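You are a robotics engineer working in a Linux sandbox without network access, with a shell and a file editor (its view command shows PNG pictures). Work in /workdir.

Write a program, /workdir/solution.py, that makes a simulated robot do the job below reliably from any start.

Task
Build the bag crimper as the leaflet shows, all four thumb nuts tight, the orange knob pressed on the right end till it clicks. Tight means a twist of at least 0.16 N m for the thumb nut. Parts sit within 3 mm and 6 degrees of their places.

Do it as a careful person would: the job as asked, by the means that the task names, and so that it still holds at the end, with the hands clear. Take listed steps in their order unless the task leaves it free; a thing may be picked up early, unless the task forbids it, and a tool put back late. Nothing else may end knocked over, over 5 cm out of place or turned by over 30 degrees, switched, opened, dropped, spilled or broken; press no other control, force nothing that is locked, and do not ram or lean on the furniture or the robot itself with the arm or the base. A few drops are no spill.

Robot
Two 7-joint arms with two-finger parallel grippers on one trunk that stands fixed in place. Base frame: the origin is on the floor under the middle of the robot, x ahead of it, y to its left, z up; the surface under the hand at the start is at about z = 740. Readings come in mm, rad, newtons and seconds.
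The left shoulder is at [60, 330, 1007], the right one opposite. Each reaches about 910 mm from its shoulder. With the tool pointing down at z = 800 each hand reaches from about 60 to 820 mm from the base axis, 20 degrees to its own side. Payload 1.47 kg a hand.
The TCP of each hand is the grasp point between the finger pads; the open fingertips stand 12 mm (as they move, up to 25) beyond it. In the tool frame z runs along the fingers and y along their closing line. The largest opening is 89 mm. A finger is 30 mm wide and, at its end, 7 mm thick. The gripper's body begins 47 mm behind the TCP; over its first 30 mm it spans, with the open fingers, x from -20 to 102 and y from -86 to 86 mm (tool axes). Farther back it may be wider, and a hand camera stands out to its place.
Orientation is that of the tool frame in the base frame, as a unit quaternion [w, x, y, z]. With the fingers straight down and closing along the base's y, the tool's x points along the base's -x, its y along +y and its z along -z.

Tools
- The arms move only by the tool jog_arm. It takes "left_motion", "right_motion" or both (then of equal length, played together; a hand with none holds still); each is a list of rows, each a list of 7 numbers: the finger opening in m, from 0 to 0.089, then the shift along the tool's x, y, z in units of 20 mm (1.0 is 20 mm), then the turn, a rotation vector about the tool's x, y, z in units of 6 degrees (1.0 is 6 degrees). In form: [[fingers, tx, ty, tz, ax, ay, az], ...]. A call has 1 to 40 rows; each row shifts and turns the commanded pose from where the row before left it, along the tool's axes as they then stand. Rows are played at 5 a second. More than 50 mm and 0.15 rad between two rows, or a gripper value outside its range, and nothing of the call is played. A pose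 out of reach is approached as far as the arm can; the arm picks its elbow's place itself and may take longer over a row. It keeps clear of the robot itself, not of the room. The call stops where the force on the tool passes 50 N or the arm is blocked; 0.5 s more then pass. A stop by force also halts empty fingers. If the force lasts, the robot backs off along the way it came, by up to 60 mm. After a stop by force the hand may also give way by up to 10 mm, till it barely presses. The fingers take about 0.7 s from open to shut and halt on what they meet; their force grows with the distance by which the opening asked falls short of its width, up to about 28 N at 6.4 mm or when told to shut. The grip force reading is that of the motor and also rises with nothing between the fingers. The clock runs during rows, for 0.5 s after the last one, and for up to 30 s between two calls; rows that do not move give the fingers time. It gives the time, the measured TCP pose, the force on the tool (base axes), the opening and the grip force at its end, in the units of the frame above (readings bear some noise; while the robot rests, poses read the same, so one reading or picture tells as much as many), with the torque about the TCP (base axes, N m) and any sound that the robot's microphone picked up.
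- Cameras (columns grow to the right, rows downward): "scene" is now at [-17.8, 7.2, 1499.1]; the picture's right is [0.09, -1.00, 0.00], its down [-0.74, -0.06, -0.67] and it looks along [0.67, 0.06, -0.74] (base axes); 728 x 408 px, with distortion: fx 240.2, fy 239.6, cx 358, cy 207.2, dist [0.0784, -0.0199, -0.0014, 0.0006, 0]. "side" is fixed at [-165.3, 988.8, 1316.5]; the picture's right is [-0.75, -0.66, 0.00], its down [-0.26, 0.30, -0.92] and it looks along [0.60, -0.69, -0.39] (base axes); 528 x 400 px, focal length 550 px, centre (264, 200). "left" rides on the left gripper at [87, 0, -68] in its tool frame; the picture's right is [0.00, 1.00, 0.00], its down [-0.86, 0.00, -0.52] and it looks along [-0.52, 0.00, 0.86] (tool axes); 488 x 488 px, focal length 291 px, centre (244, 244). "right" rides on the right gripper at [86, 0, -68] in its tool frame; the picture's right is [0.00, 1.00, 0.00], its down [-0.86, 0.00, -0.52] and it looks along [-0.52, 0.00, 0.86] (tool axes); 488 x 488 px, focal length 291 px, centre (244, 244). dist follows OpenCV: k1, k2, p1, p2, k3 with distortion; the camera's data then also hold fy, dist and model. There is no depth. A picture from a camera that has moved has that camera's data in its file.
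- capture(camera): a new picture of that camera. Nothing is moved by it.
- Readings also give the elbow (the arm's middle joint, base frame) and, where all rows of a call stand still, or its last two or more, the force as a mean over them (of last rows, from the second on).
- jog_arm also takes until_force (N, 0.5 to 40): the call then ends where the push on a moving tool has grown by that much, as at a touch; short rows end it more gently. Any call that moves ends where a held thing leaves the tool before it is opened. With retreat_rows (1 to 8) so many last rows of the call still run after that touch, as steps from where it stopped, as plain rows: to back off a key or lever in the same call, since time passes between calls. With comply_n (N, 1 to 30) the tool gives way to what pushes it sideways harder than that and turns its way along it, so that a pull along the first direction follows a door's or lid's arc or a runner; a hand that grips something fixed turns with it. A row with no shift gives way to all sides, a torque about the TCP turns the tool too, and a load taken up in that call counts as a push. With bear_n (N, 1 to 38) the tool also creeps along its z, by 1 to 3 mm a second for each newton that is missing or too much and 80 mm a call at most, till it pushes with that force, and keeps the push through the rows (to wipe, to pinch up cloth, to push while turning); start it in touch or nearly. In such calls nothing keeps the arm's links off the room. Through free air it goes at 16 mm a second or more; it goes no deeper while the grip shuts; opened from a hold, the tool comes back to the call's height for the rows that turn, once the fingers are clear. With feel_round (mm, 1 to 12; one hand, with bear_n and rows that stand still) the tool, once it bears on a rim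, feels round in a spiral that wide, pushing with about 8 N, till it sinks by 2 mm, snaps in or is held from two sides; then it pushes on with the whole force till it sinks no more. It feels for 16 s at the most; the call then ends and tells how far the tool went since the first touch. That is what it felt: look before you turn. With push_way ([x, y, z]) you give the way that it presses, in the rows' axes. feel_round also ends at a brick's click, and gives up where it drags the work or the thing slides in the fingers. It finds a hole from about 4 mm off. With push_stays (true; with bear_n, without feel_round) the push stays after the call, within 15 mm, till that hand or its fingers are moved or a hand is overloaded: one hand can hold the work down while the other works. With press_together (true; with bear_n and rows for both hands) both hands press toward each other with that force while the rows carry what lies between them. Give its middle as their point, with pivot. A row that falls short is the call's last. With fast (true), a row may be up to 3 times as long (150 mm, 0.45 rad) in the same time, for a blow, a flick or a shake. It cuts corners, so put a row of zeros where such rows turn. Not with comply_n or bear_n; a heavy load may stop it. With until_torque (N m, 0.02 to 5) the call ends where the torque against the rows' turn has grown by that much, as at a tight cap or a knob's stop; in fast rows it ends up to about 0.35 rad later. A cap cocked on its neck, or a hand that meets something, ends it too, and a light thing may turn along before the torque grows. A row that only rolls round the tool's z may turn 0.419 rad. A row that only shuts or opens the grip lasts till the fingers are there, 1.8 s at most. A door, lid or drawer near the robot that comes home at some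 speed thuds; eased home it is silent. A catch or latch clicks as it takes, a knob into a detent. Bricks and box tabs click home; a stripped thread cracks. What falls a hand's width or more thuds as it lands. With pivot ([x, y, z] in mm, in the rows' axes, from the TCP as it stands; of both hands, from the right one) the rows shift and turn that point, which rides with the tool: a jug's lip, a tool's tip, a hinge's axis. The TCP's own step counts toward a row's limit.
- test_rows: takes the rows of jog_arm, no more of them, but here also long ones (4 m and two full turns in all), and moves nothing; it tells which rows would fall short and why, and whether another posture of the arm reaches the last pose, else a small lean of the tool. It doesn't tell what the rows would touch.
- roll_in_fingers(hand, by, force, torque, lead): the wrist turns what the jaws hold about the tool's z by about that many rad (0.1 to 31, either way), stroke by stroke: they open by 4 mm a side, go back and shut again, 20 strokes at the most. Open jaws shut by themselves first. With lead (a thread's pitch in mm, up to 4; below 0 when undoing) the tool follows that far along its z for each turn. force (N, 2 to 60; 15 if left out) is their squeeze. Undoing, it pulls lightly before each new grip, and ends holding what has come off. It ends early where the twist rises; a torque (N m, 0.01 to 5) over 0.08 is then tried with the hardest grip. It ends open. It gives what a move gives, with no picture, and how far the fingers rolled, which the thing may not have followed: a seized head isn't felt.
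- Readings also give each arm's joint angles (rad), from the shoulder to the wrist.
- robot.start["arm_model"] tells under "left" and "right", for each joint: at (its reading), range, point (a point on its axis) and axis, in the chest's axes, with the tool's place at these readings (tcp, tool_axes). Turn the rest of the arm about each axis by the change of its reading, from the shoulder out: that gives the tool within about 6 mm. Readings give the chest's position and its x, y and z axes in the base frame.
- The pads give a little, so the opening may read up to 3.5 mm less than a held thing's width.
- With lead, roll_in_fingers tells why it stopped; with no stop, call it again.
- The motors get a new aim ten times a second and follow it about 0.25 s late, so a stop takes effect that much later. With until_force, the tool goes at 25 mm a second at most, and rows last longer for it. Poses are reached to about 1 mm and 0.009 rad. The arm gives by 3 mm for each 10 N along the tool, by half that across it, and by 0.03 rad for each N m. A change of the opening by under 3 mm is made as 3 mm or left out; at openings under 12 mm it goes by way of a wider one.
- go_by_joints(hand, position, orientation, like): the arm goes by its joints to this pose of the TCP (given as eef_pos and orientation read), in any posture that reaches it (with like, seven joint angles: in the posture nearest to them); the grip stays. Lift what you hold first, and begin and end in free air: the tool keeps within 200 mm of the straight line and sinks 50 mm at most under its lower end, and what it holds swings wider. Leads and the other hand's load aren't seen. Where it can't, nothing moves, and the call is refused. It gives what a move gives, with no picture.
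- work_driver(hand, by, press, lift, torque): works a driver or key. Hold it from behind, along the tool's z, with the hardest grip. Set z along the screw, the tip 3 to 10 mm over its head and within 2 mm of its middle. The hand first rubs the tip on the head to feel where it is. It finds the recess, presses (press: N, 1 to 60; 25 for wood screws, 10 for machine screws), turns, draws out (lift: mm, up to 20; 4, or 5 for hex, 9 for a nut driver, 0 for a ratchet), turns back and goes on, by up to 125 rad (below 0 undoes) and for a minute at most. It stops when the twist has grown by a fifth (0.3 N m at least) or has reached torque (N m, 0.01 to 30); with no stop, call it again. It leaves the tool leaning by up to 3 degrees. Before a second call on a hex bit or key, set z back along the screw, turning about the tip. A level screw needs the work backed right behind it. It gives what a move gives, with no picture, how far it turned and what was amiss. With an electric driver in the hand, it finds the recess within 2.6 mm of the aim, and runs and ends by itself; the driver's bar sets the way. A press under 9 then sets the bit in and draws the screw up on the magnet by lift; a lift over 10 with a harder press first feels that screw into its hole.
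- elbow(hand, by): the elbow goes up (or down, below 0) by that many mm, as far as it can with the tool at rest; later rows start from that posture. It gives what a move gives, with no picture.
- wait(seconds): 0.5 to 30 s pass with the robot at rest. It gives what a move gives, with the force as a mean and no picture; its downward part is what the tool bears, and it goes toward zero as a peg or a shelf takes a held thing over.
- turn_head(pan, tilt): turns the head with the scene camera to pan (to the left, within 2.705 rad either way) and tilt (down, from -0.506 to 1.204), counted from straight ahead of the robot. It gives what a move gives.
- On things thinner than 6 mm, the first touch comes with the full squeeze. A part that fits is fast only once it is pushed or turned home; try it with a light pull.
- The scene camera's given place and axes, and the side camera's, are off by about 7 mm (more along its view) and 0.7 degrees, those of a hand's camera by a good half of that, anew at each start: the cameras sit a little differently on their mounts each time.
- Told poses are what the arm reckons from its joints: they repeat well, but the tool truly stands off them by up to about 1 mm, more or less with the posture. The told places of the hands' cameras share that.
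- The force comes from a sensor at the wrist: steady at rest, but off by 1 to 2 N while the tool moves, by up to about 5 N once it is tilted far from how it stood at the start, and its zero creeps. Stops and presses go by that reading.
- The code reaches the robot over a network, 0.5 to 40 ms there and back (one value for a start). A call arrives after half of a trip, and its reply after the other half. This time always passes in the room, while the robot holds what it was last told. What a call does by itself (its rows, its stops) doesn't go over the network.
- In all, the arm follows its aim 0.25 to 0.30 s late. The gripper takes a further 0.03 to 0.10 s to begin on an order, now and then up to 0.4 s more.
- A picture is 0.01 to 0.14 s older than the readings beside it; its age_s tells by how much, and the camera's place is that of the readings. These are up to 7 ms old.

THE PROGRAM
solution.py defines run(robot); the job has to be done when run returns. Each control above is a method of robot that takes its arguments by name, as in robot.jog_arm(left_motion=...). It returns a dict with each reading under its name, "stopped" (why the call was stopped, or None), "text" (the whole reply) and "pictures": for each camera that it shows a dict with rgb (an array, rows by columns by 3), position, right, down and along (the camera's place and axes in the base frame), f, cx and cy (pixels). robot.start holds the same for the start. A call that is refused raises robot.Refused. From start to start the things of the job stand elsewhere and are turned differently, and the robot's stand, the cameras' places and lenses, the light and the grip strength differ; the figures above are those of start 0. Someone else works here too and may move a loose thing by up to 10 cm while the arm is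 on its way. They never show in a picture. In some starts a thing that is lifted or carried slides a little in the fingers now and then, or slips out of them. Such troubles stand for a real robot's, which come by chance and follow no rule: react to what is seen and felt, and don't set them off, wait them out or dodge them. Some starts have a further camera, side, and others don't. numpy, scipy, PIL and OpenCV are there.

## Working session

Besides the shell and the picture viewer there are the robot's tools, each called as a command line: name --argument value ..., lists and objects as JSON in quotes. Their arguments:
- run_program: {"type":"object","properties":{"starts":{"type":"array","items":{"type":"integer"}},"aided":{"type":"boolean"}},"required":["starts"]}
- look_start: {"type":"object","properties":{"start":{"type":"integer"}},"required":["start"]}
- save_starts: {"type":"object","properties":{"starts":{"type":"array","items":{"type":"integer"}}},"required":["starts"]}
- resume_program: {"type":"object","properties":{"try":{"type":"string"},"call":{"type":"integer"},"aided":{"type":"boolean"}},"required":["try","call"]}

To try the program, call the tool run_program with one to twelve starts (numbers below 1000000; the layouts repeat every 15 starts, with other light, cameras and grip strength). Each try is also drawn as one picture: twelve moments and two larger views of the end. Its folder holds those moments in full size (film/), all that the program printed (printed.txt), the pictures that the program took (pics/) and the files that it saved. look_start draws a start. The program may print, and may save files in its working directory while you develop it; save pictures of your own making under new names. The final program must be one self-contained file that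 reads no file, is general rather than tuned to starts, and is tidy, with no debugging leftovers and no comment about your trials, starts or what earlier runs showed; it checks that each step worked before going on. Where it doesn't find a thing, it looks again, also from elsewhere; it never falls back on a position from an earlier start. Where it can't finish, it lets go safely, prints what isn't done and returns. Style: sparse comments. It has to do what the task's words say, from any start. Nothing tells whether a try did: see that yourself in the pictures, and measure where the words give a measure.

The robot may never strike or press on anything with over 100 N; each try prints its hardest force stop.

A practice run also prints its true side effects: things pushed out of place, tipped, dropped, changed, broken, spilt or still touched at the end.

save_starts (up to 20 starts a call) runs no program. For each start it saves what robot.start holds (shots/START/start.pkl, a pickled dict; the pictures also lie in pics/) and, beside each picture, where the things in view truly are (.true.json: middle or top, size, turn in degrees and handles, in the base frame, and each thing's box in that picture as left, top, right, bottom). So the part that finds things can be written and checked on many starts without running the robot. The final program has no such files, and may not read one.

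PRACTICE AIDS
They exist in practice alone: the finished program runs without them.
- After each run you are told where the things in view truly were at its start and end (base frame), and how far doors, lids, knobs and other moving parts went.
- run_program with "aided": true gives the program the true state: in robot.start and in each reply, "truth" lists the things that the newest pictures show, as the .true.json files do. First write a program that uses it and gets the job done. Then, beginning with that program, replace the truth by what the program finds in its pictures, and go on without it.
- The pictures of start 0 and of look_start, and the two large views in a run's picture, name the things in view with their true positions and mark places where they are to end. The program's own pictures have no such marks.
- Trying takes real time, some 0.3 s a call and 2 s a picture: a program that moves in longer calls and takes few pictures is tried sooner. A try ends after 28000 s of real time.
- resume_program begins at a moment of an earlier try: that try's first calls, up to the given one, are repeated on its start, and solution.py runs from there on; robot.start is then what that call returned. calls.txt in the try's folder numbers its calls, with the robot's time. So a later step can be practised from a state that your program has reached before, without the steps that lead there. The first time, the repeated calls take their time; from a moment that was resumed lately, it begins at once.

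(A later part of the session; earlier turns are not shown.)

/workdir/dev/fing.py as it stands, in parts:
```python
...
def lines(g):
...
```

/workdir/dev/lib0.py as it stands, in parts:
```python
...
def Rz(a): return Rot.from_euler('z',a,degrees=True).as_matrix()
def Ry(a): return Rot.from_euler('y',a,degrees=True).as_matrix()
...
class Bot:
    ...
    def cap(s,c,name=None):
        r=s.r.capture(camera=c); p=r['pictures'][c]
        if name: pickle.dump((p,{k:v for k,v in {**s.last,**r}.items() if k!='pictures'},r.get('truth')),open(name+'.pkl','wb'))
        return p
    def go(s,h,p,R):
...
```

```bash
cd /workdir; mkdir -p src; cat > src/s1_geom.py <<'E'
"""Builds the bag crimper from its leaflet. Lengths are in mm, poses are 4x4 matrices in the base frame."""
import itertools

import cv2
import numpy as np
from scipy.optimize import least_squares
from scipy.spatial.transform import Rotation

inv, norm = np.linalg.inv, np.linalg.norm
TABLE = 740.0


class Trouble(Exception):
    pass


# ---------------------------------------------------------------- geometry

def frame(p=(0, 0, 0), R=None):
    T = np.eye(4)
    T[:3, 3] = p
    if R is not None:
        T[:3, :3] = R
    return T


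def shift(x=0, y=0, z=0):
    return frame((x, y, z))


def turn(axis, degrees):
    return frame(R=cv2.Rodrigues(np.radians(degrees) * np.eye(3)['xyz'.index(axis)])[0])


def nudge(x):
    return frame(x[:3], cv2.Rodrigues(np.radians(np.asarray(x[3:], float)))[0])


def apply(T, points):
    return np.asarray(points) @ T[:3, :3].T + T[:3, 3]


def rotation_between(A, B):
    return np.degrees(Rotation.from_matrix(B[:3, :3] @ A[:3, :3].T).as_rotvec())


def heading(T):
    return np.degrees(np.arctan2(T[1, 0], T[0, 0]))


def wrap(degrees, period=360):
    return (degrees + period / 2) % period - period / 2


def spread(half, step):
    n = max(1, round(2 * half / step))
    return ((np.arange(n) + 0.5) / n * 2 - 1) * half


class Solid:
    """A box, or a cylinder along `axis`; with `cut` it is a hole. `fillet` rounds a box's upright edges."""

    def __init__(self, centre, size, axis=None, cut=False, fillet=0):
        self.centre, self.half = np.array(centre, float), np.array(size, float) / 2
        self.axis, self.cut, self.fillet = axis, cut, fillet
        self.corners = self.centre + self.half * np.array(list(itertools.product((-1, 1), repeat=3)))
        if axis is None:
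            self.lines = self._box_edges()
        else:
            self.across = [(axis + 1) % 3, (axis + 2) % 3]
            self.radius = self.half[self.across[0]]
            self.lines = self._rims(max(20, round(self.radius * 3)))
            self.corners = self._rims(16)[0]

    def _box_edges(self):
        points, tangents = [], []
        for a in range(2 if self.fillet else 3):
            along = np.outer(spread(self.half[a] - self.fillet - 1, 2 + self.half[a] / 30), np.eye(3)[a])
            for corner in self.corners[self.corners[:, a] < self.centre[a]]:
                points.append(corner + self.half[a] * np.eye(3)[a] + along)
                tangents.append(np.tile(np.eye(3)[a], (len(along), 1)))
        return np.vstack(points), np.vstack(tangents)

    def _rims(self, n):
        t = np.arange(n) * 2 * np.pi / n
        ring, axes = np.c_[np.cos(t), np.sin(t)], np.eye(3)[self.across]
        end = self.half[self.axis] * np.eye(3)[self.axis]
        points = self.centre + self.radius * ring @ axes
        return np.vstack([points - end, points + end]), np.tile(ring[:, ::-1] * (-1, 1) @ axes, (2, 1))

    def edges(self, eye):
        if self.axis is None or self.cut:
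            return self.lines
        d = (eye - self.centre)[self.across]
        t = np.arctan2(d[1], d[0]) + np.array([-1, 1]) * np.arccos(min(1, self.radius / norm(d)))
        axis = np.eye(3)[self.axis]
        along = np.outer(spread(self.half[self.axis] - 1, 2 + self.half[self.axis] / 30), axis)
        sides = self.centre + self.radius * np.c_[np.cos(t), np.sin(t)] @ np.eye(3)[self.across]
        return (np.vstack([self.lines[0], sides[0] + along, sides[1] + along]),
                np.vstack([self.lines[1], np.tile(axis, (2 * len(along), 1))]))

    def distance(self, points):
        d = np.abs(points - self.centre)
        if self.axis is None:
            d = d - self.half
        else:
            d = np.c_[d[:, self.axis] - self.half[self.axis], norm(d[:, self.across], axis=1) - self.radius]
        return norm(np.maximum(d, 0), axis=1) + np.minimum(d.max(1), 0)

    def hides(self, points, eye, margin):
        start, way = points - self.centre, eye - points + 1e-7
        a, b = (-self.half - margin - start) / way, (self.half + margin - start) / way
        enter, leave = np.minimum(a, b).max(1), np.maximum(a, b).min(1)
        if self.axis is not None:
            start, way = start[:, self.across], way[:, self.across]
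            a, b = (way * way).sum(1), (way * start).sum(1)
            root = np.sqrt(np.maximum(b * b - a * ((start * start).sum(1) - (self.radius + margin) ** 2), 0))
            enter, leave = np.maximum(enter, (-b - root) / a), np.minimum(leave, (root - b) / a)
        return (enter < leave) & (leave > 0) & (enter < 1)

    def skin(self, step):
        grids = [np.linspace(-1, 1, int(np.ceil(2 * h / step)) + 1) for h in self.half]
        points = np.stack(np.meshgrid(*grids), -1).reshape(-1, 3)
        points = points[np.abs(points).max(1) == 1]
        if self.axis is not None:
            points[:, self.across] /= np.maximum(norm(points[:, self.across], axis=1), 1)[:, None]
        return self.centre + points * self.half


def box(x, y, z, at=(0, 0, 0), fillet=0):
    return Solid(at, (x, y, z), fillet=fillet)


def drum(diameter, length, at=(0, 0, 0), axis=2, cut=False):
    size = [diameter] * 3
    size[axis] = length
    return Solid(at, size, axis, cut)


def span(x0, x1, y0, y1, z0, z1):
    return box(x1 - x0, abs(y1 - y0), z1 - z0, ((x0 + x1) / 2, (y0 + y1) / 2, (z0 + z1) / 2))


class Shape:
    def __init__(self, solids):
        self.solids = solids
        self.body = [s for s in solids if not s.cut]
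        self.corners = np.vstack([s.corners for s in self.body])
        self.reach = norm(self.corners, axis=1).max()

    def distance(self, points):
        return np.min([s.distance(points) for s in self.body], 0)

    def hides(self, points, eye, margin):
        return np.any([s.hides(points, eye, margin) for s in self.body], 0)

    def outline(self, eye):
        """Points and tangents of the edges that an eye at this place sees."""
        points, tangents = [], []
        for solid in self.solids:
            P, T = solid.edges(eye)
            keep = self.distance(P) < 0.1 if solid.cut else np.ones(len(P), bool)
            for other in self.solids:
                if other is not solid and (other.cut or not solid.cut):
                    keep &= other.distance(P) > 0.1
            points.append(P[keep])
            tangents.append(T[keep])
        points, tangents = np.vstack(points), np.vstack(tangents)
        seen = ~self.hides(points, eye, -0.15)
        return points[seen], tangents[seen]


# ---------------------------------------------------------------- the kit

UPRIGHT, FLIPPED, ON_SIDE, ON_END = np.eye(4), turn('x', 180), turn('x', 90), turn('y', 90)
HALF_TURNS = [np.eye(4), turn('z', 180)]
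ROW_Y, STUD_TOP, PIN_TOP = 22, 140, 30
STUDS = [(x, ROW_Y + y) for x in (-85, 85) for y in (28, -28)]


class Kind(Shape):
    """A sort of part: its shape, the ways it can lie on the table, and the turns that leave it unchanged."""

    def __init__(self, name, colour, count, solids, rests=(UPRIGHT,), alike=HALF_TURNS, spin=None):
        super().__init__(solids)
        self.name, self.colour, self.count, self.alike, self.spin = name, colour, count, alike, spin
        self.rests = [shift(z=-apply(R, self.corners)[:, 2].min()) @ R for R in rests]
        self.skin = np.vstack([s.skin(6) for s in self.body])
        self.half = np.abs(self.body[0].half)


def bearing(height, grooves):
    return ([box(76, 18, height)] + [drum(9.2, height, (x, 0, 0), cut=True) for x in (-28, 28)]
            + [drum(11, 18, (0, 0, side * height / 2), axis=1, cut=True) for side in grooves])


def roller(long_end):
    return [drum(29, 147.5, axis=0), drum(9, long_end + 98, ((long_end - 98) / 2, 0, 0), axis=0)]


ANY_REST = (UPRIGHT, FLIPPED, ON_SIDE, ON_END)
ANY_WAY = HALF_TURNS + [FLIPPED, turn('y', 180)]
BASE = Kind('base', 'teal', 1, [box(219.5, 149.5, 15.3, (0, 0, 10.35), fillet=10)]
            + [drum(7.8, STUD_TOP - 18.5, (x, y, STUD_TOP / 2 + 8.75)) for x, y in STUDS]
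            + [drum(6, PIN_TOP - 18, (x, -22, PIN_TOP / 2 + 9)) for x in (-45, 45)], alike=[UPRIGHT])
BASE.rests = [UPRIGHT]
LOWER = Kind('lower bearing', 'black', 2, bearing(30, [1]), ANY_REST)
DOUBLE = Kind('double bearing', 'gold', 2, bearing(30, [1, -1]), (UPRIGHT, ON_SIDE, ON_END), ANY_WAY)
COVER = Kind('bearing cover', 'blue', 2, bearing(18, [-1]), ANY_REST)
DRIVE = Kind('long axle roller', 'steel', 1, roller(122), alike=[UPRIGHT], spin=0)
PINK = Kind('pink roller', 'pink', 1, roller(98), spin=0)
FEED = Kind('feed block', 'wood', 1, [box(140, 40, 44)] + [drum(7.2, 14, (x, 0, -15), cut=True) for x in (-45, 45)],
            ANY_REST)
SLEEVE = Kind('spring sleeve', 'red', 4, [drum(18, 20), drum(9.2, 20, cut=True)], (UPRIGHT, ON_SIDE),
              [UPRIGHT, FLIPPED], spin=2)
BRIDGE = Kind('bridge', 'teal', 1, [box(170, 28, 14)] + [box(24, 80, 14, (x, 0, 0), fillet=9) for x in (-85, 85)]
              + [drum(9.2, 14, (x, y - ROW_Y, 0), cut=True) for x, y in STUDS], alike=ANY_WAY)
NUT = Kind('thumb nut', 'steel', 4, [drum(27, 11), drum(13.2, 5, (0, 0, -8)), drum(9, 16, (0, 0, -2.5), cut=True)],
           (UPRIGHT, FLIPPED, ON_SIDE), [UPRIGHT], spin=2)
KNOB = Kind('knob', 'orange', 1, [drum(40.4, 23.5), drum(9, 14, (0, 0, -4.75), cut=True)], (UPRIGHT, FLIPPED, ON_SIDE),
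            [UPRIGHT], spin=2)
KINDS = [BASE, BRIDGE, PINK, DRIVE, FEED, KNOB, DOUBLE, COVER, LOWER, SLEEVE, NUT]


# ---------------------------------------------------------------- the hand

OPEN = 89
DOWN = turn('y', 180)
MOUNT = shift(86.4, 0, -68.2) @ turn('y', -31.09) @ turn('z', 90)
PALM = [span(-21, 21, -50, 50, -77, -47), span(-30, 30, -50, 50, -110, -77), span(-38, 38, -48, 48, -150, -110),
        span(-42, 42, -42, 42, -260, -150), span(-58, -30, -17, 17, -120, -79)]
CAMERA = [span(74, 108, -15, 15, -100, -64), span(35, 80, -6, 6, -125, -88)]
HANDS = {}


def fingertip(opening):
    return np.sqrt(55 ** 2 - (opening / 2 - 9) ** 2) - 30


def hand_shape(opening):
    """What hides things from the hand's camera, and the points of the whole hand for clearance checks."""
    opening = round(opening)
    if opening not in HANDS:
        y, z = opening / 2, fingertip(opening)
        fingers = [span(-x, x, side * y0, side * y1, z - z0, z - z1) for side in (-1, 1) for x, y0, y1, z0, z1 in (
            (15.5, y, y + 7, 10, 0), (15.5, y, y + 12.5, 40, 10), (15.5, y, y + 20, 52, 40),
            (15.5, y, y + 32, 66, 46), (9, y + 10, min(y + 53, 87), 85, 58))]
        skin = [s.skin(6) for s in fingers] + [s.skin(9) for s in PALM[:1] + CAMERA] + [s.skin(14) for s in PALM[1:]]
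        HANDS[opening] = Shape(fingers + PALM[:1]), np.vstack(skin)
    return HANDS[opening]
E
cat > dev/rec.py <<'E'


# ================= dev only
import pickle as _pk, time as _time, os as _os
class _Rec:
    def __init__(s, robot):
        s.r = robot; s.start = robot.start; s.Refused = robot.Refused; s.n = 0
        s.f = open('log.pkl', 'wb'); _pk.dump(('start', {}, s.start), s.f); s.t0 = _time.time()
    def __getattr__(s, name):
        def call(**kw):
            try: r = getattr(s.r, name)(**kw)
            except s.Refused as e:
                _pk.dump((name, kw, 'refused: ' + str(e)), s.f); s.f.flush(); s.n += 1; raise
            _pk.dump((name, kw, r), s.f); s.f.flush(); s.n += 1
            return r
        return call
E
cat > dev/t5.py <<'E'
def run(robot):
    robot=_Rec(robot); b=Bot(robot)
    def view(h,x,y,z,tilt):
        R=Ry(-tilt)@Rz(180)@DOWN
        if b.go(h,np.array([x,y,z])-R@[86.4,0,-68.2],R): b.cap(h)
    b.go('right',[330,-450,1020],Rz(180)@DOWN)
    for x,y,z in ((380,420,1130),(380,110,1130),(640,110,1100),(640,380,1100)): view('left',x,y,z,40)
    b.go('left',[330,450,1020],Rz(180)@DOWN)
    for x,y,z in ((380,-500,1130),(380,-190,1130),(640,-190,1100),(640,-500,1100)): view('right',x,y,z,40)
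E
cat dev/kin.py dev/lib0.py dev/rec.py dev/t5.py | sed "s/^        print('go'.*$//" > solution.py; python3 -c "
exec(open('src/s1_geom.py').read()); print(MOUNT.round(4), len(hand_shape(30)[1]))"
```

```text
[[  0.      -0.8564  -0.5164  86.4   ]
 [  1.       0.       0.       0.    ]
 [  0.      -0.5164   0.8564 -68.2   ]
 [  0.       0.       0.       1.    ]] 2294
```

run_program --starts '[7,14]' --aided true

```text
start 7: the program ran to its end; ended at 24 s after 18 calls; force stops 0; side effects: none; picture: runs/006_start7/film.png
truly, at the start (base frame, mm): crimper base middle [513.0, -125.0, 810.0], turned 1.0 degrees; feed block middle [438.0, -320.0, 762.0], turned 71.0 degrees; lower bearing middle [516.0, 34.0, 755.0], turned 17.0 degrees; lower bearing middle [683.0, -147.0, 755.0], turned -43.0 degrees; double bearing middle [595.0, 19.0, 755.0], turned -15.0 degrees; double bearing middle [647.0, 408.0, 755.0], turned 117.0 degrees; bearing cover middle [683.0, 76.0, 749.0], turned -133.0 degrees; bearing cover middle [518.0, 114.0, 749.0], turned 74.0 degrees; long axle roller middle [614.0, -288.0, 764.0], turned -69.0 degrees; pink roller middle [648.0, -341.0, 764.0], turned -69.0 degrees; spring sleeve middle [839.0, 84.0, 750.0], turned 111.0 degrees; spring sleeve middle [360.0, 168.0, 750.0], turned -54.0 degrees; spring sleeve middle [755.0, 179.0, 750.0], turned -143.0 degrees; spring sleeve middle [493.0, 277.0, 750.0], turned 173.0 degrees; crimper bridge middle [778.0, -500.0, 747.0], turned -149.0 degrees; thumb nut middle [589.0, 206.0, 748.0], turned 58.0 degrees
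truly, at the end (base frame, mm): crimper base middle [513.0, -125.0, 810.0], turned 1.0 degrees; feed block middle [438.0, -320.0, 762.0], turned 71.0 degrees; lower bearing middle [516.0, 34.0, 755.0], turned 17.0 degrees; lower bearing middle [683.0, -147.0, 755.0], turned -43.0 degrees; double bearing middle [595.0, 19.0, 755.0], turned -15.0 degrees; double bearing middle [647.0, 408.0, 755.0], turned 117.0 degrees; bearing cover middle [683.0, 76.0, 749.0], turned -133.0 degrees; bearing cover middle [518.0, 114.0, 749.0], turned 74.0 degrees; long axle roller middle [614.0, -288.0, 764.0], turned -69.0 degrees; pink roller middle [648.0, -341.0, 764.0], turned -69.0 degrees; spring sleeve middle [839.0, 84.0, 750.0], turned 111.0 degrees; spring sleeve middle [360.0, 168.0, 750.0], turned -54.0 degrees; spring sleeve middle [755.0, 179.0, 750.0], turned -143.0 degrees; spring sleeve middle [493.0, 277.0, 750.0], turned 173.0 degrees; crimper bridge middle [778.0, -500.0, 747.0], turned -149.0 degrees; thumb nut middle [589.0, 206.0, 748.0], turned 58.0 degrees

start 14: the program ran to its end; ended at 24 s after 18 calls; force stops 0; side effects: none; picture: runs/006_start14/film.png
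truly, at the start (base frame, mm): crimper base middle [659.0, -206.0, 810.0], turned -90.0 degrees; feed block middle [507.0, -267.0, 762.0], turned 96.0 degrees; lower bearing middle [414.0, -318.0, 755.0], turned 139.0 degrees; lower bearing middle [795.0, 92.0, 755.0], turned -169.0 degrees; double bearing middle [564.0, 146.0, 755.0], turned -119.0 degrees; double bearing middle [765.0, -174.0, 755.0], turned -1.0 degrees; bearing cover middle [450.0, -148.0, 749.0], turned -104.0 degrees; bearing cover middle [300.0, -88.0, 749.0], turned -61.0 degrees; long axle roller middle [562.0, -424.0, 764.0], turned -71.0 degrees; pink roller middle [594.0, -479.0, 764.0], turned -71.0 degrees; spring sleeve middle [530.0, -162.0, 750.0], turned -133.0 degrees; spring sleeve middle [656.0, -45.0, 750.0], turned 21.0 degrees; spring sleeve middle [488.0, -91.0, 750.0], turned -2.0 degrees; spring sleeve middle [597.0, 64.0, 750.0], turned -67.0 degrees; crimper bridge middle [709.0, -652.0, 747.0], turned -98.0 degrees; thumb nut middle [673.0, 48.0, 748.0], turned -126.0 degrees
truly, at the end (base frame, mm): crimper base middle [659.0, -206.0, 810.0], turned -90.0 degrees; feed block middle [507.0, -267.0, 762.0], turned 96.0 degrees; lower bearing middle [414.0, -318.0, 755.0], turned 139.0 degrees; lower bearing middle [795.0, 92.0, 755.0], turned -169.0 degrees; double bearing middle [564.0, 146.0, 755.0], turned -119.0 degrees; double bearing middle [765.0, -174.0, 755.0], turned -1.0 degrees; bearing cover middle [450.0, -148.0, 749.0], turned -104.0 degrees; bearing cover middle [300.0, -88.0, 749.0], turned -61.0 degrees; long axle roller middle [562.0, -424.0, 764.0], turned -71.0 degrees; pink roller middle [594.0, -479.0, 764.0], turned -71.0 degrees; spring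 sleeve middle [530.0, -162.0, 750.0], turned -133.0 degrees; spring sleeve middle [656.0, -45.0, 750.0], turned 21.0 degrees; spring sleeve middle [488.0, -91.0, 750.0], turned -2.0 degrees; spring sleeve middle [597.0, 64.0, 750.0], turned -67.0 degrees; crimper bridge middle [709.0, -652.0, 747.0], turned -98.0 degrees; thumb nut middle [673.0, 48.0, 748.0], turned -126.0 degrees
```

```bash
cd /workdir && ls -R . | grep -v png | head -80 && cat src/s1_geom.py
```

```text
.:
dev
pics
runs
shots
solution.py
src
start0
tools_sheet.py

./dev:
ba.py
ba0.pkl
ba1.pkl
ba2.pkl
ba2.py
ba3.py
fing.py
fing2.py
kin.py
lib0.py
mont.py
rec.py
t1.py
t2.py
t3.py
t4.py
t5.py
vis0.py

./pics:

./runs:
002_start0
003_start0
004_start0
005_start9
006_start14
006_start7

./runs/002_start0:
a.pkl
b.pkl
c.pkl
calls.txt
d.pkl
film
pics
printed.txt
solution.py

./runs/002_start0/film:

./runs/002_start0/pics:
000_left.json
000_right.json
000_scene.json
000_side.json
002_right.json
004_right.json
006_right.json
009_right.json

./runs/003_start0:
ba1.pkl
br1.pkl
calls.txt
cv1.pkl
db1.pkl
fb1.pkl
film
g1.pkl
g2.pkl
g3.pkl
g4.pkl
g5.pkl
kn1.pkl
kn2.pkl
lb1.pkl
"""Builds the bag crimper from its leaflet. Lengths are in mm, poses are 4x4 matrices in the base frame."""
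import itertools

import cv2
import numpy as np
from scipy.optimize import least_squares
from scipy.spatial.transform import Rotation

inv, norm = np.linalg.inv, np.linalg.norm
TABLE = 740.0


class Trouble(Exception):
    pass


# ---------------------------------------------------------------- geometry

def frame(p=(0, 0, 0), R=None):
    T = np.eye(4)
    T[:3, 3] = p
    if R is not None:
        T[:3, :3] = R
    return T


def shift(x=0, y=0, z=0):
    return frame((x, y, z))


def turn(axis, degrees):
    return frame(R=cv2.Rodrigues(np.radians(degrees) * np.eye(3)['xyz'.index(axis)])[0])


def nudge(x):
    return frame(x[:3], cv2.Rodrigues(np.radians(np.asarray(x[3:], float)))[0])


def apply(T, points):
    return np.asarray(points) @ T[:3, :3].T + T[:3, 3]


def rotation_between(A, B):
    return np.degrees(Rotation.from_matrix(B[:3, :3] @ A[:3, :3].T).as_rotvec())


def heading(T):
    return np.degrees(np.arctan2(T[1, 0], T[0, 0]))


def wrap(degrees, period=360):
    return (degrees + period / 2) % period - period / 2


def spread(half, step):
    n = max(1, round(2 * half / step))
    return ((np.arange(n) + 0.5) / n * 2 - 1) * half


class Solid:
    """A box, or a cylinder along `axis`; with `cut` it is a hole. `fillet` rounds a box's upright edges."""

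    def __init__(self, centre, size, axis=None, cut=False, fillet=0):
        self.centre, self.half = np.array(centre, float), np.array(size, float) / 2
        self.axis, self.cut, self.fillet = axis, cut, fillet
        self.corners = self.centre + self.half * np.array(list(itertools.product((-1, 1), repeat=3)))
        if axis is None:
            self.lines = self._box_edges()
        else:
            self.across = [(axis + 1) % 3, (axis + 2) % 3]
            self.radius = self.half[self.across[0]]
            self.lines = self._rims(max(20, round(self.radius * 3)))
            self.corners = self._rims(16)[0]

    def _box_edges(self):
        points, tangents = [], []
        for a in range(2 if self.fillet else 3):
            along = np.outer(spread(self.half[a] - self.fillet - 1, 2 + self.half[a] / 30), np.eye(3)[a])
            for corner in self.corners[self.corners[:, a] < self.centre[a]]:
                points.append(corner + self.half[a] * np.eye(3)[a] + along)
                tangents.append(np.tile(np.eye(3)[a], (len(along), 1)))
        return np.vstack(points), np.vstack(tangents)

    def _rims(self, n):
        t = np.arange(n) * 2 * np.pi / n
        ring, axes = np.c_[np.cos(t), np.sin(t)], np.eye(3)[self.across]
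        end = self.half[self.axis] * np.eye(3)[self.axis]
        points = self.centre + self.radius * ring @ axes
        return np.vstack([points - end, points + end]), np.tile(ring[:, ::-1] * (-1, 1) @ axes, (2, 1))

    def edges(self, eye):
        if self.axis is None or self.cut:
            return self.lines
        d = (eye - self.centre)[self.across]
        t = np.arctan2(d[1], d[0]) + np.array([-1, 1]) * np.arccos(min(1, self.radius / norm(d)))
        axis = np.eye(3)[self.axis]
        along = np.outer(spread(self.half[self.axis] - 1, 2 + self.half[self.axis] / 30), axis)
        sides = self.centre + self.radius * np.c_[np.cos(t), np.sin(t)] @ np.eye(3)[self.across]
        return (np.vstack([self.lines[0], sides[0] + along, sides[1] + along]),
                np.vstack([self.lines[1], np.tile(axis, (2 * len(along), 1))]))

    def distance(self, points):
        d = np.abs(points - self.centre)
        if self.axis is None:
            d = d - self.half
        else:
            d = np.c_[d[:, self.axis] - self.half[self.axis], norm(d[:, self.across], axis=1) - self.radius]
        return norm(np.maximum(d, 0), axis=1) + np.minimum(d.max(1), 0)

    def hides(self, points, eye, margin):
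        start, way = points - self.centre, eye - points + 1e-7
        a, b = (-self.half - margin - start) / way, (self.half + margin - start) / way
        enter, leave = np.minimum(a, b).max(1), np.maximum(a, b).min(1)
        if self.axis is not None:
            start, way = start[:, self.across], way[:, self.across]
            a, b = (way * way).sum(1), (way * start).sum(1)
            root = np.sqrt(np.maximum(b * b - a * ((start * start).sum(1) - (self.radius + margin) ** 2), 0))
            enter, leave = np.maximum(enter, (-b - root) / a), np.minimum(leave, (root - b) / a)
        return (enter < leave) & (leave > 0) & (enter < 1)

    def skin(self, step):
        grids = [np.linspace(-1, 1, int(np.ceil(2 * h / step)) + 1) for h in self.half]
        points = np.stack(np.meshgrid(*grids), -1).reshape(-1, 3)
        points = points[np.abs(points).max(1) == 1]
        if self.axis is not None:
            points[:, self.across] /= np.maximum(norm(points[:, self.across], axis=1), 1)[:, None]
        return self.centre + points * self.half


def box(x, y, z, at=(0, 0, 0), fillet=0):
    return Solid(at, (x, y, z), fillet=fillet)


def drum(diameter, length, at=(0, 0, 0), axis=2, cut=False):
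    size = [diameter] * 3
    size[axis] = length
    return Solid(at, size, axis, cut)


def span(x0, x1, y0, y1, z0, z1):
    return box(x1 - x0, abs(y1 - y0), z1 - z0, ((x0 + x1) / 2, (y0 + y1) / 2, (z0 + z1) / 2))


class Shape:
    def __init__(self, solids):
        self.solids = solids
        self.body = [s for s in solids if not s.cut]
        self.corners = np.vstack([s.corners for s in self.body])
        self.reach = norm(self.corners, axis=1).max()

    def distance(self, points):
        return np.min([s.distance(points) for s in self.body], 0)

    def hides(self, points, eye, margin):
        return np.any([s.hides(points, eye, margin) for s in self.body], 0)

    def outline(self, eye):
        """Points and tangents of the edges that an eye at this place sees."""
        points, tangents = [], []
        for solid in self.solids:
            P, T = solid.edges(eye)
            keep = self.distance(P) < 0.1 if solid.cut else np.ones(len(P), bool)
            for other in self.solids:
                if other is not solid and (other.cut or not solid.cut):
                    keep &= other.distance(P) > 0.1
            points.append(P[keep])
            tangents.append(T[keep])
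        points, tangents = np.vstack(points), np.vstack(tangents)
        seen = ~self.hides(points, eye, -0.15)
        return points[seen], tangents[seen]


# ---------------------------------------------------------------- the kit

UPRIGHT, FLIPPED, ON_SIDE, ON_END = np.eye(4), turn('x', 180), turn('x', 90), turn('y', 90)
HALF_TURNS = [np.eye(4), turn('z', 180)]
ROW_Y, STUD_TOP, PIN_TOP = 22, 140, 30
STUDS = [(x, ROW_Y + y) for x in (-85, 85) for y in (28, -28)]


class Kind(Shape):
    """A sort of part: its shape, the ways it can lie on the table, and the turns that leave it unchanged."""

    def __init__(self, name, colour, count, solids, rests=(UPRIGHT,), alike=HALF_TURNS, spin=None):
        super().__init__(solids)
        self.name, self.colour, self.count, self.alike, self.spin = name, colour, count, alike, spin
        self.rests = [shift(z=-apply(R, self.corners)[:, 2].min()) @ R for R in rests]
        self.skin = np.vstack([s.skin(6) for s in self.body])
        self.half = np.abs(self.body[0].half)


def bearing(height, grooves):
    return ([box(76, 18, height)] + [drum(9.2, height, (x, 0, 0), cut=True) for x in (-28, 28)]
            + [drum(11, 18, (0, 0, side * height / 2), axis=1, cut=True) for side in grooves])


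def roller(long_end):
    return [drum(29, 147.5, axis=0), drum(9, long_end + 98, ((long_end - 98) / 2, 0, 0), axis=0)]


ANY_REST = (UPRIGHT, FLIPPED, ON_SIDE, ON_END)
ANY_WAY = HALF_TURNS + [FLIPPED, turn('y', 180)]
BASE = Kind('base', 'teal', 1, [box(219.5, 149.5, 15.3, (0, 0, 10.35), fillet=10)]
            + [drum(7.8, STUD_TOP - 18.5, (x, y, STUD_TOP / 2 + 8.75)) for x, y in STUDS]
            + [drum(6, PIN_TOP - 18, (x, -22, PIN_TOP / 2 + 9)) for x in (-45, 45)], alike=[UPRIGHT])
BASE.rests = [UPRIGHT]
LOWER = Kind('lower bearing', 'black', 2, bearing(30, [1]), ANY_REST)
DOUBLE = Kind('double bearing', 'gold', 2, bearing(30, [1, -1]), (UPRIGHT, ON_SIDE, ON_END), ANY_WAY)
COVER = Kind('bearing cover', 'blue', 2, bearing(18, [-1]), ANY_REST)
DRIVE = Kind('long axle roller', 'steel', 1, roller(122), alike=[UPRIGHT], spin=0)
PINK = Kind('pink roller', 'pink', 1, roller(98), spin=0)
FEED = Kind('feed block', 'wood', 1, [box(140, 40, 44)] + [drum(7.2, 14, (x, 0, -15), cut=True) for x in (-45, 45)],
            ANY_REST)
SLEEVE = Kind('spring sleeve', 'red', 4, [drum(18, 20), drum(9.2, 20, cut=True)], (UPRIGHT, ON_SIDE),
              [UPRIGHT, FLIPPED], spin=2)
BRIDGE = Kind('bridge', 'teal', 1, [box(170, 28, 14)] + [box(24, 80, 14, (x, 0, 0), fillet=9) for x in (-85, 85)]
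              + [drum(9.2, 14, (x, y - ROW_Y, 0), cut=True) for x, y in STUDS], alike=ANY_WAY)
NUT = Kind('thumb nut', 'steel', 4, [drum(27, 11), drum(13.2, 5, (0, 0, -8)), drum(9, 16, (0, 0, -2.5), cut=True)],
           (UPRIGHT, FLIPPED, ON_SIDE), [UPRIGHT], spin=2)
KNOB = Kind('knob', 'orange', 1, [drum(40.4, 23.5), drum(9, 14, (0, 0, -4.75), cut=True)], (UPRIGHT, FLIPPED, ON_SIDE),
            [UPRIGHT], spin=2)
KINDS = [BASE, BRIDGE, PINK, DRIVE, FEED, KNOB, DOUBLE, COVER, LOWER, SLEEVE, NUT]


# ---------------------------------------------------------------- the hand

OPEN = 89
DOWN = turn('y', 180)
MOUNT = shift(86.4, 0, -68.2) @ turn('y', -31.09) @ turn('z', 90)
PALM = [span(-21, 21, -50, 50, -77, -47), span(-30, 30, -50, 50, -110, -77), span(-38, 38, -48, 48, -150, -110),
        span(-42, 42, -42, 42, -260, -150), span(-58, -30, -17, 17, -120, -79)]
CAMERA = [span(74, 108, -15, 15, -100, -64), span(35, 80, -6, 6, -125, -88)]
HANDS = {}


def fingertip(opening):
    return np.sqrt(55 ** 2 - (opening / 2 - 9) ** 2) - 30


def hand_shape(opening):
    """What hides things from the hand's camera, and the points of the whole hand for clearance checks."""
    opening = round(opening)
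    if opening not in HANDS:
        y, z = opening / 2, fingertip(opening)
        fingers = [span(-x, x, side * y0, side * y1, z - z0, z - z1) for side in (-1, 1) for x, y0, y1, z0, z1 in (
            (15.5, y, y + 7, 10, 0), (15.5, y, y + 12.5, 40, 10), (15.5, y, y + 20, 52, 40),
            (15.5, y, y + 32, 66, 46), (9, y + 10, min(y + 53, 87), 85, 58))]
        skin = [s.skin(6) for s in fingers] + [s.skin(9) for s in PALM[:1] + CAMERA] + [s.skin(14) for s in PALM[1:]]
        HANDS[opening] = Shape(fingers + PALM[:1]), np.vstack(skin)
    return HANDS[opening]
```

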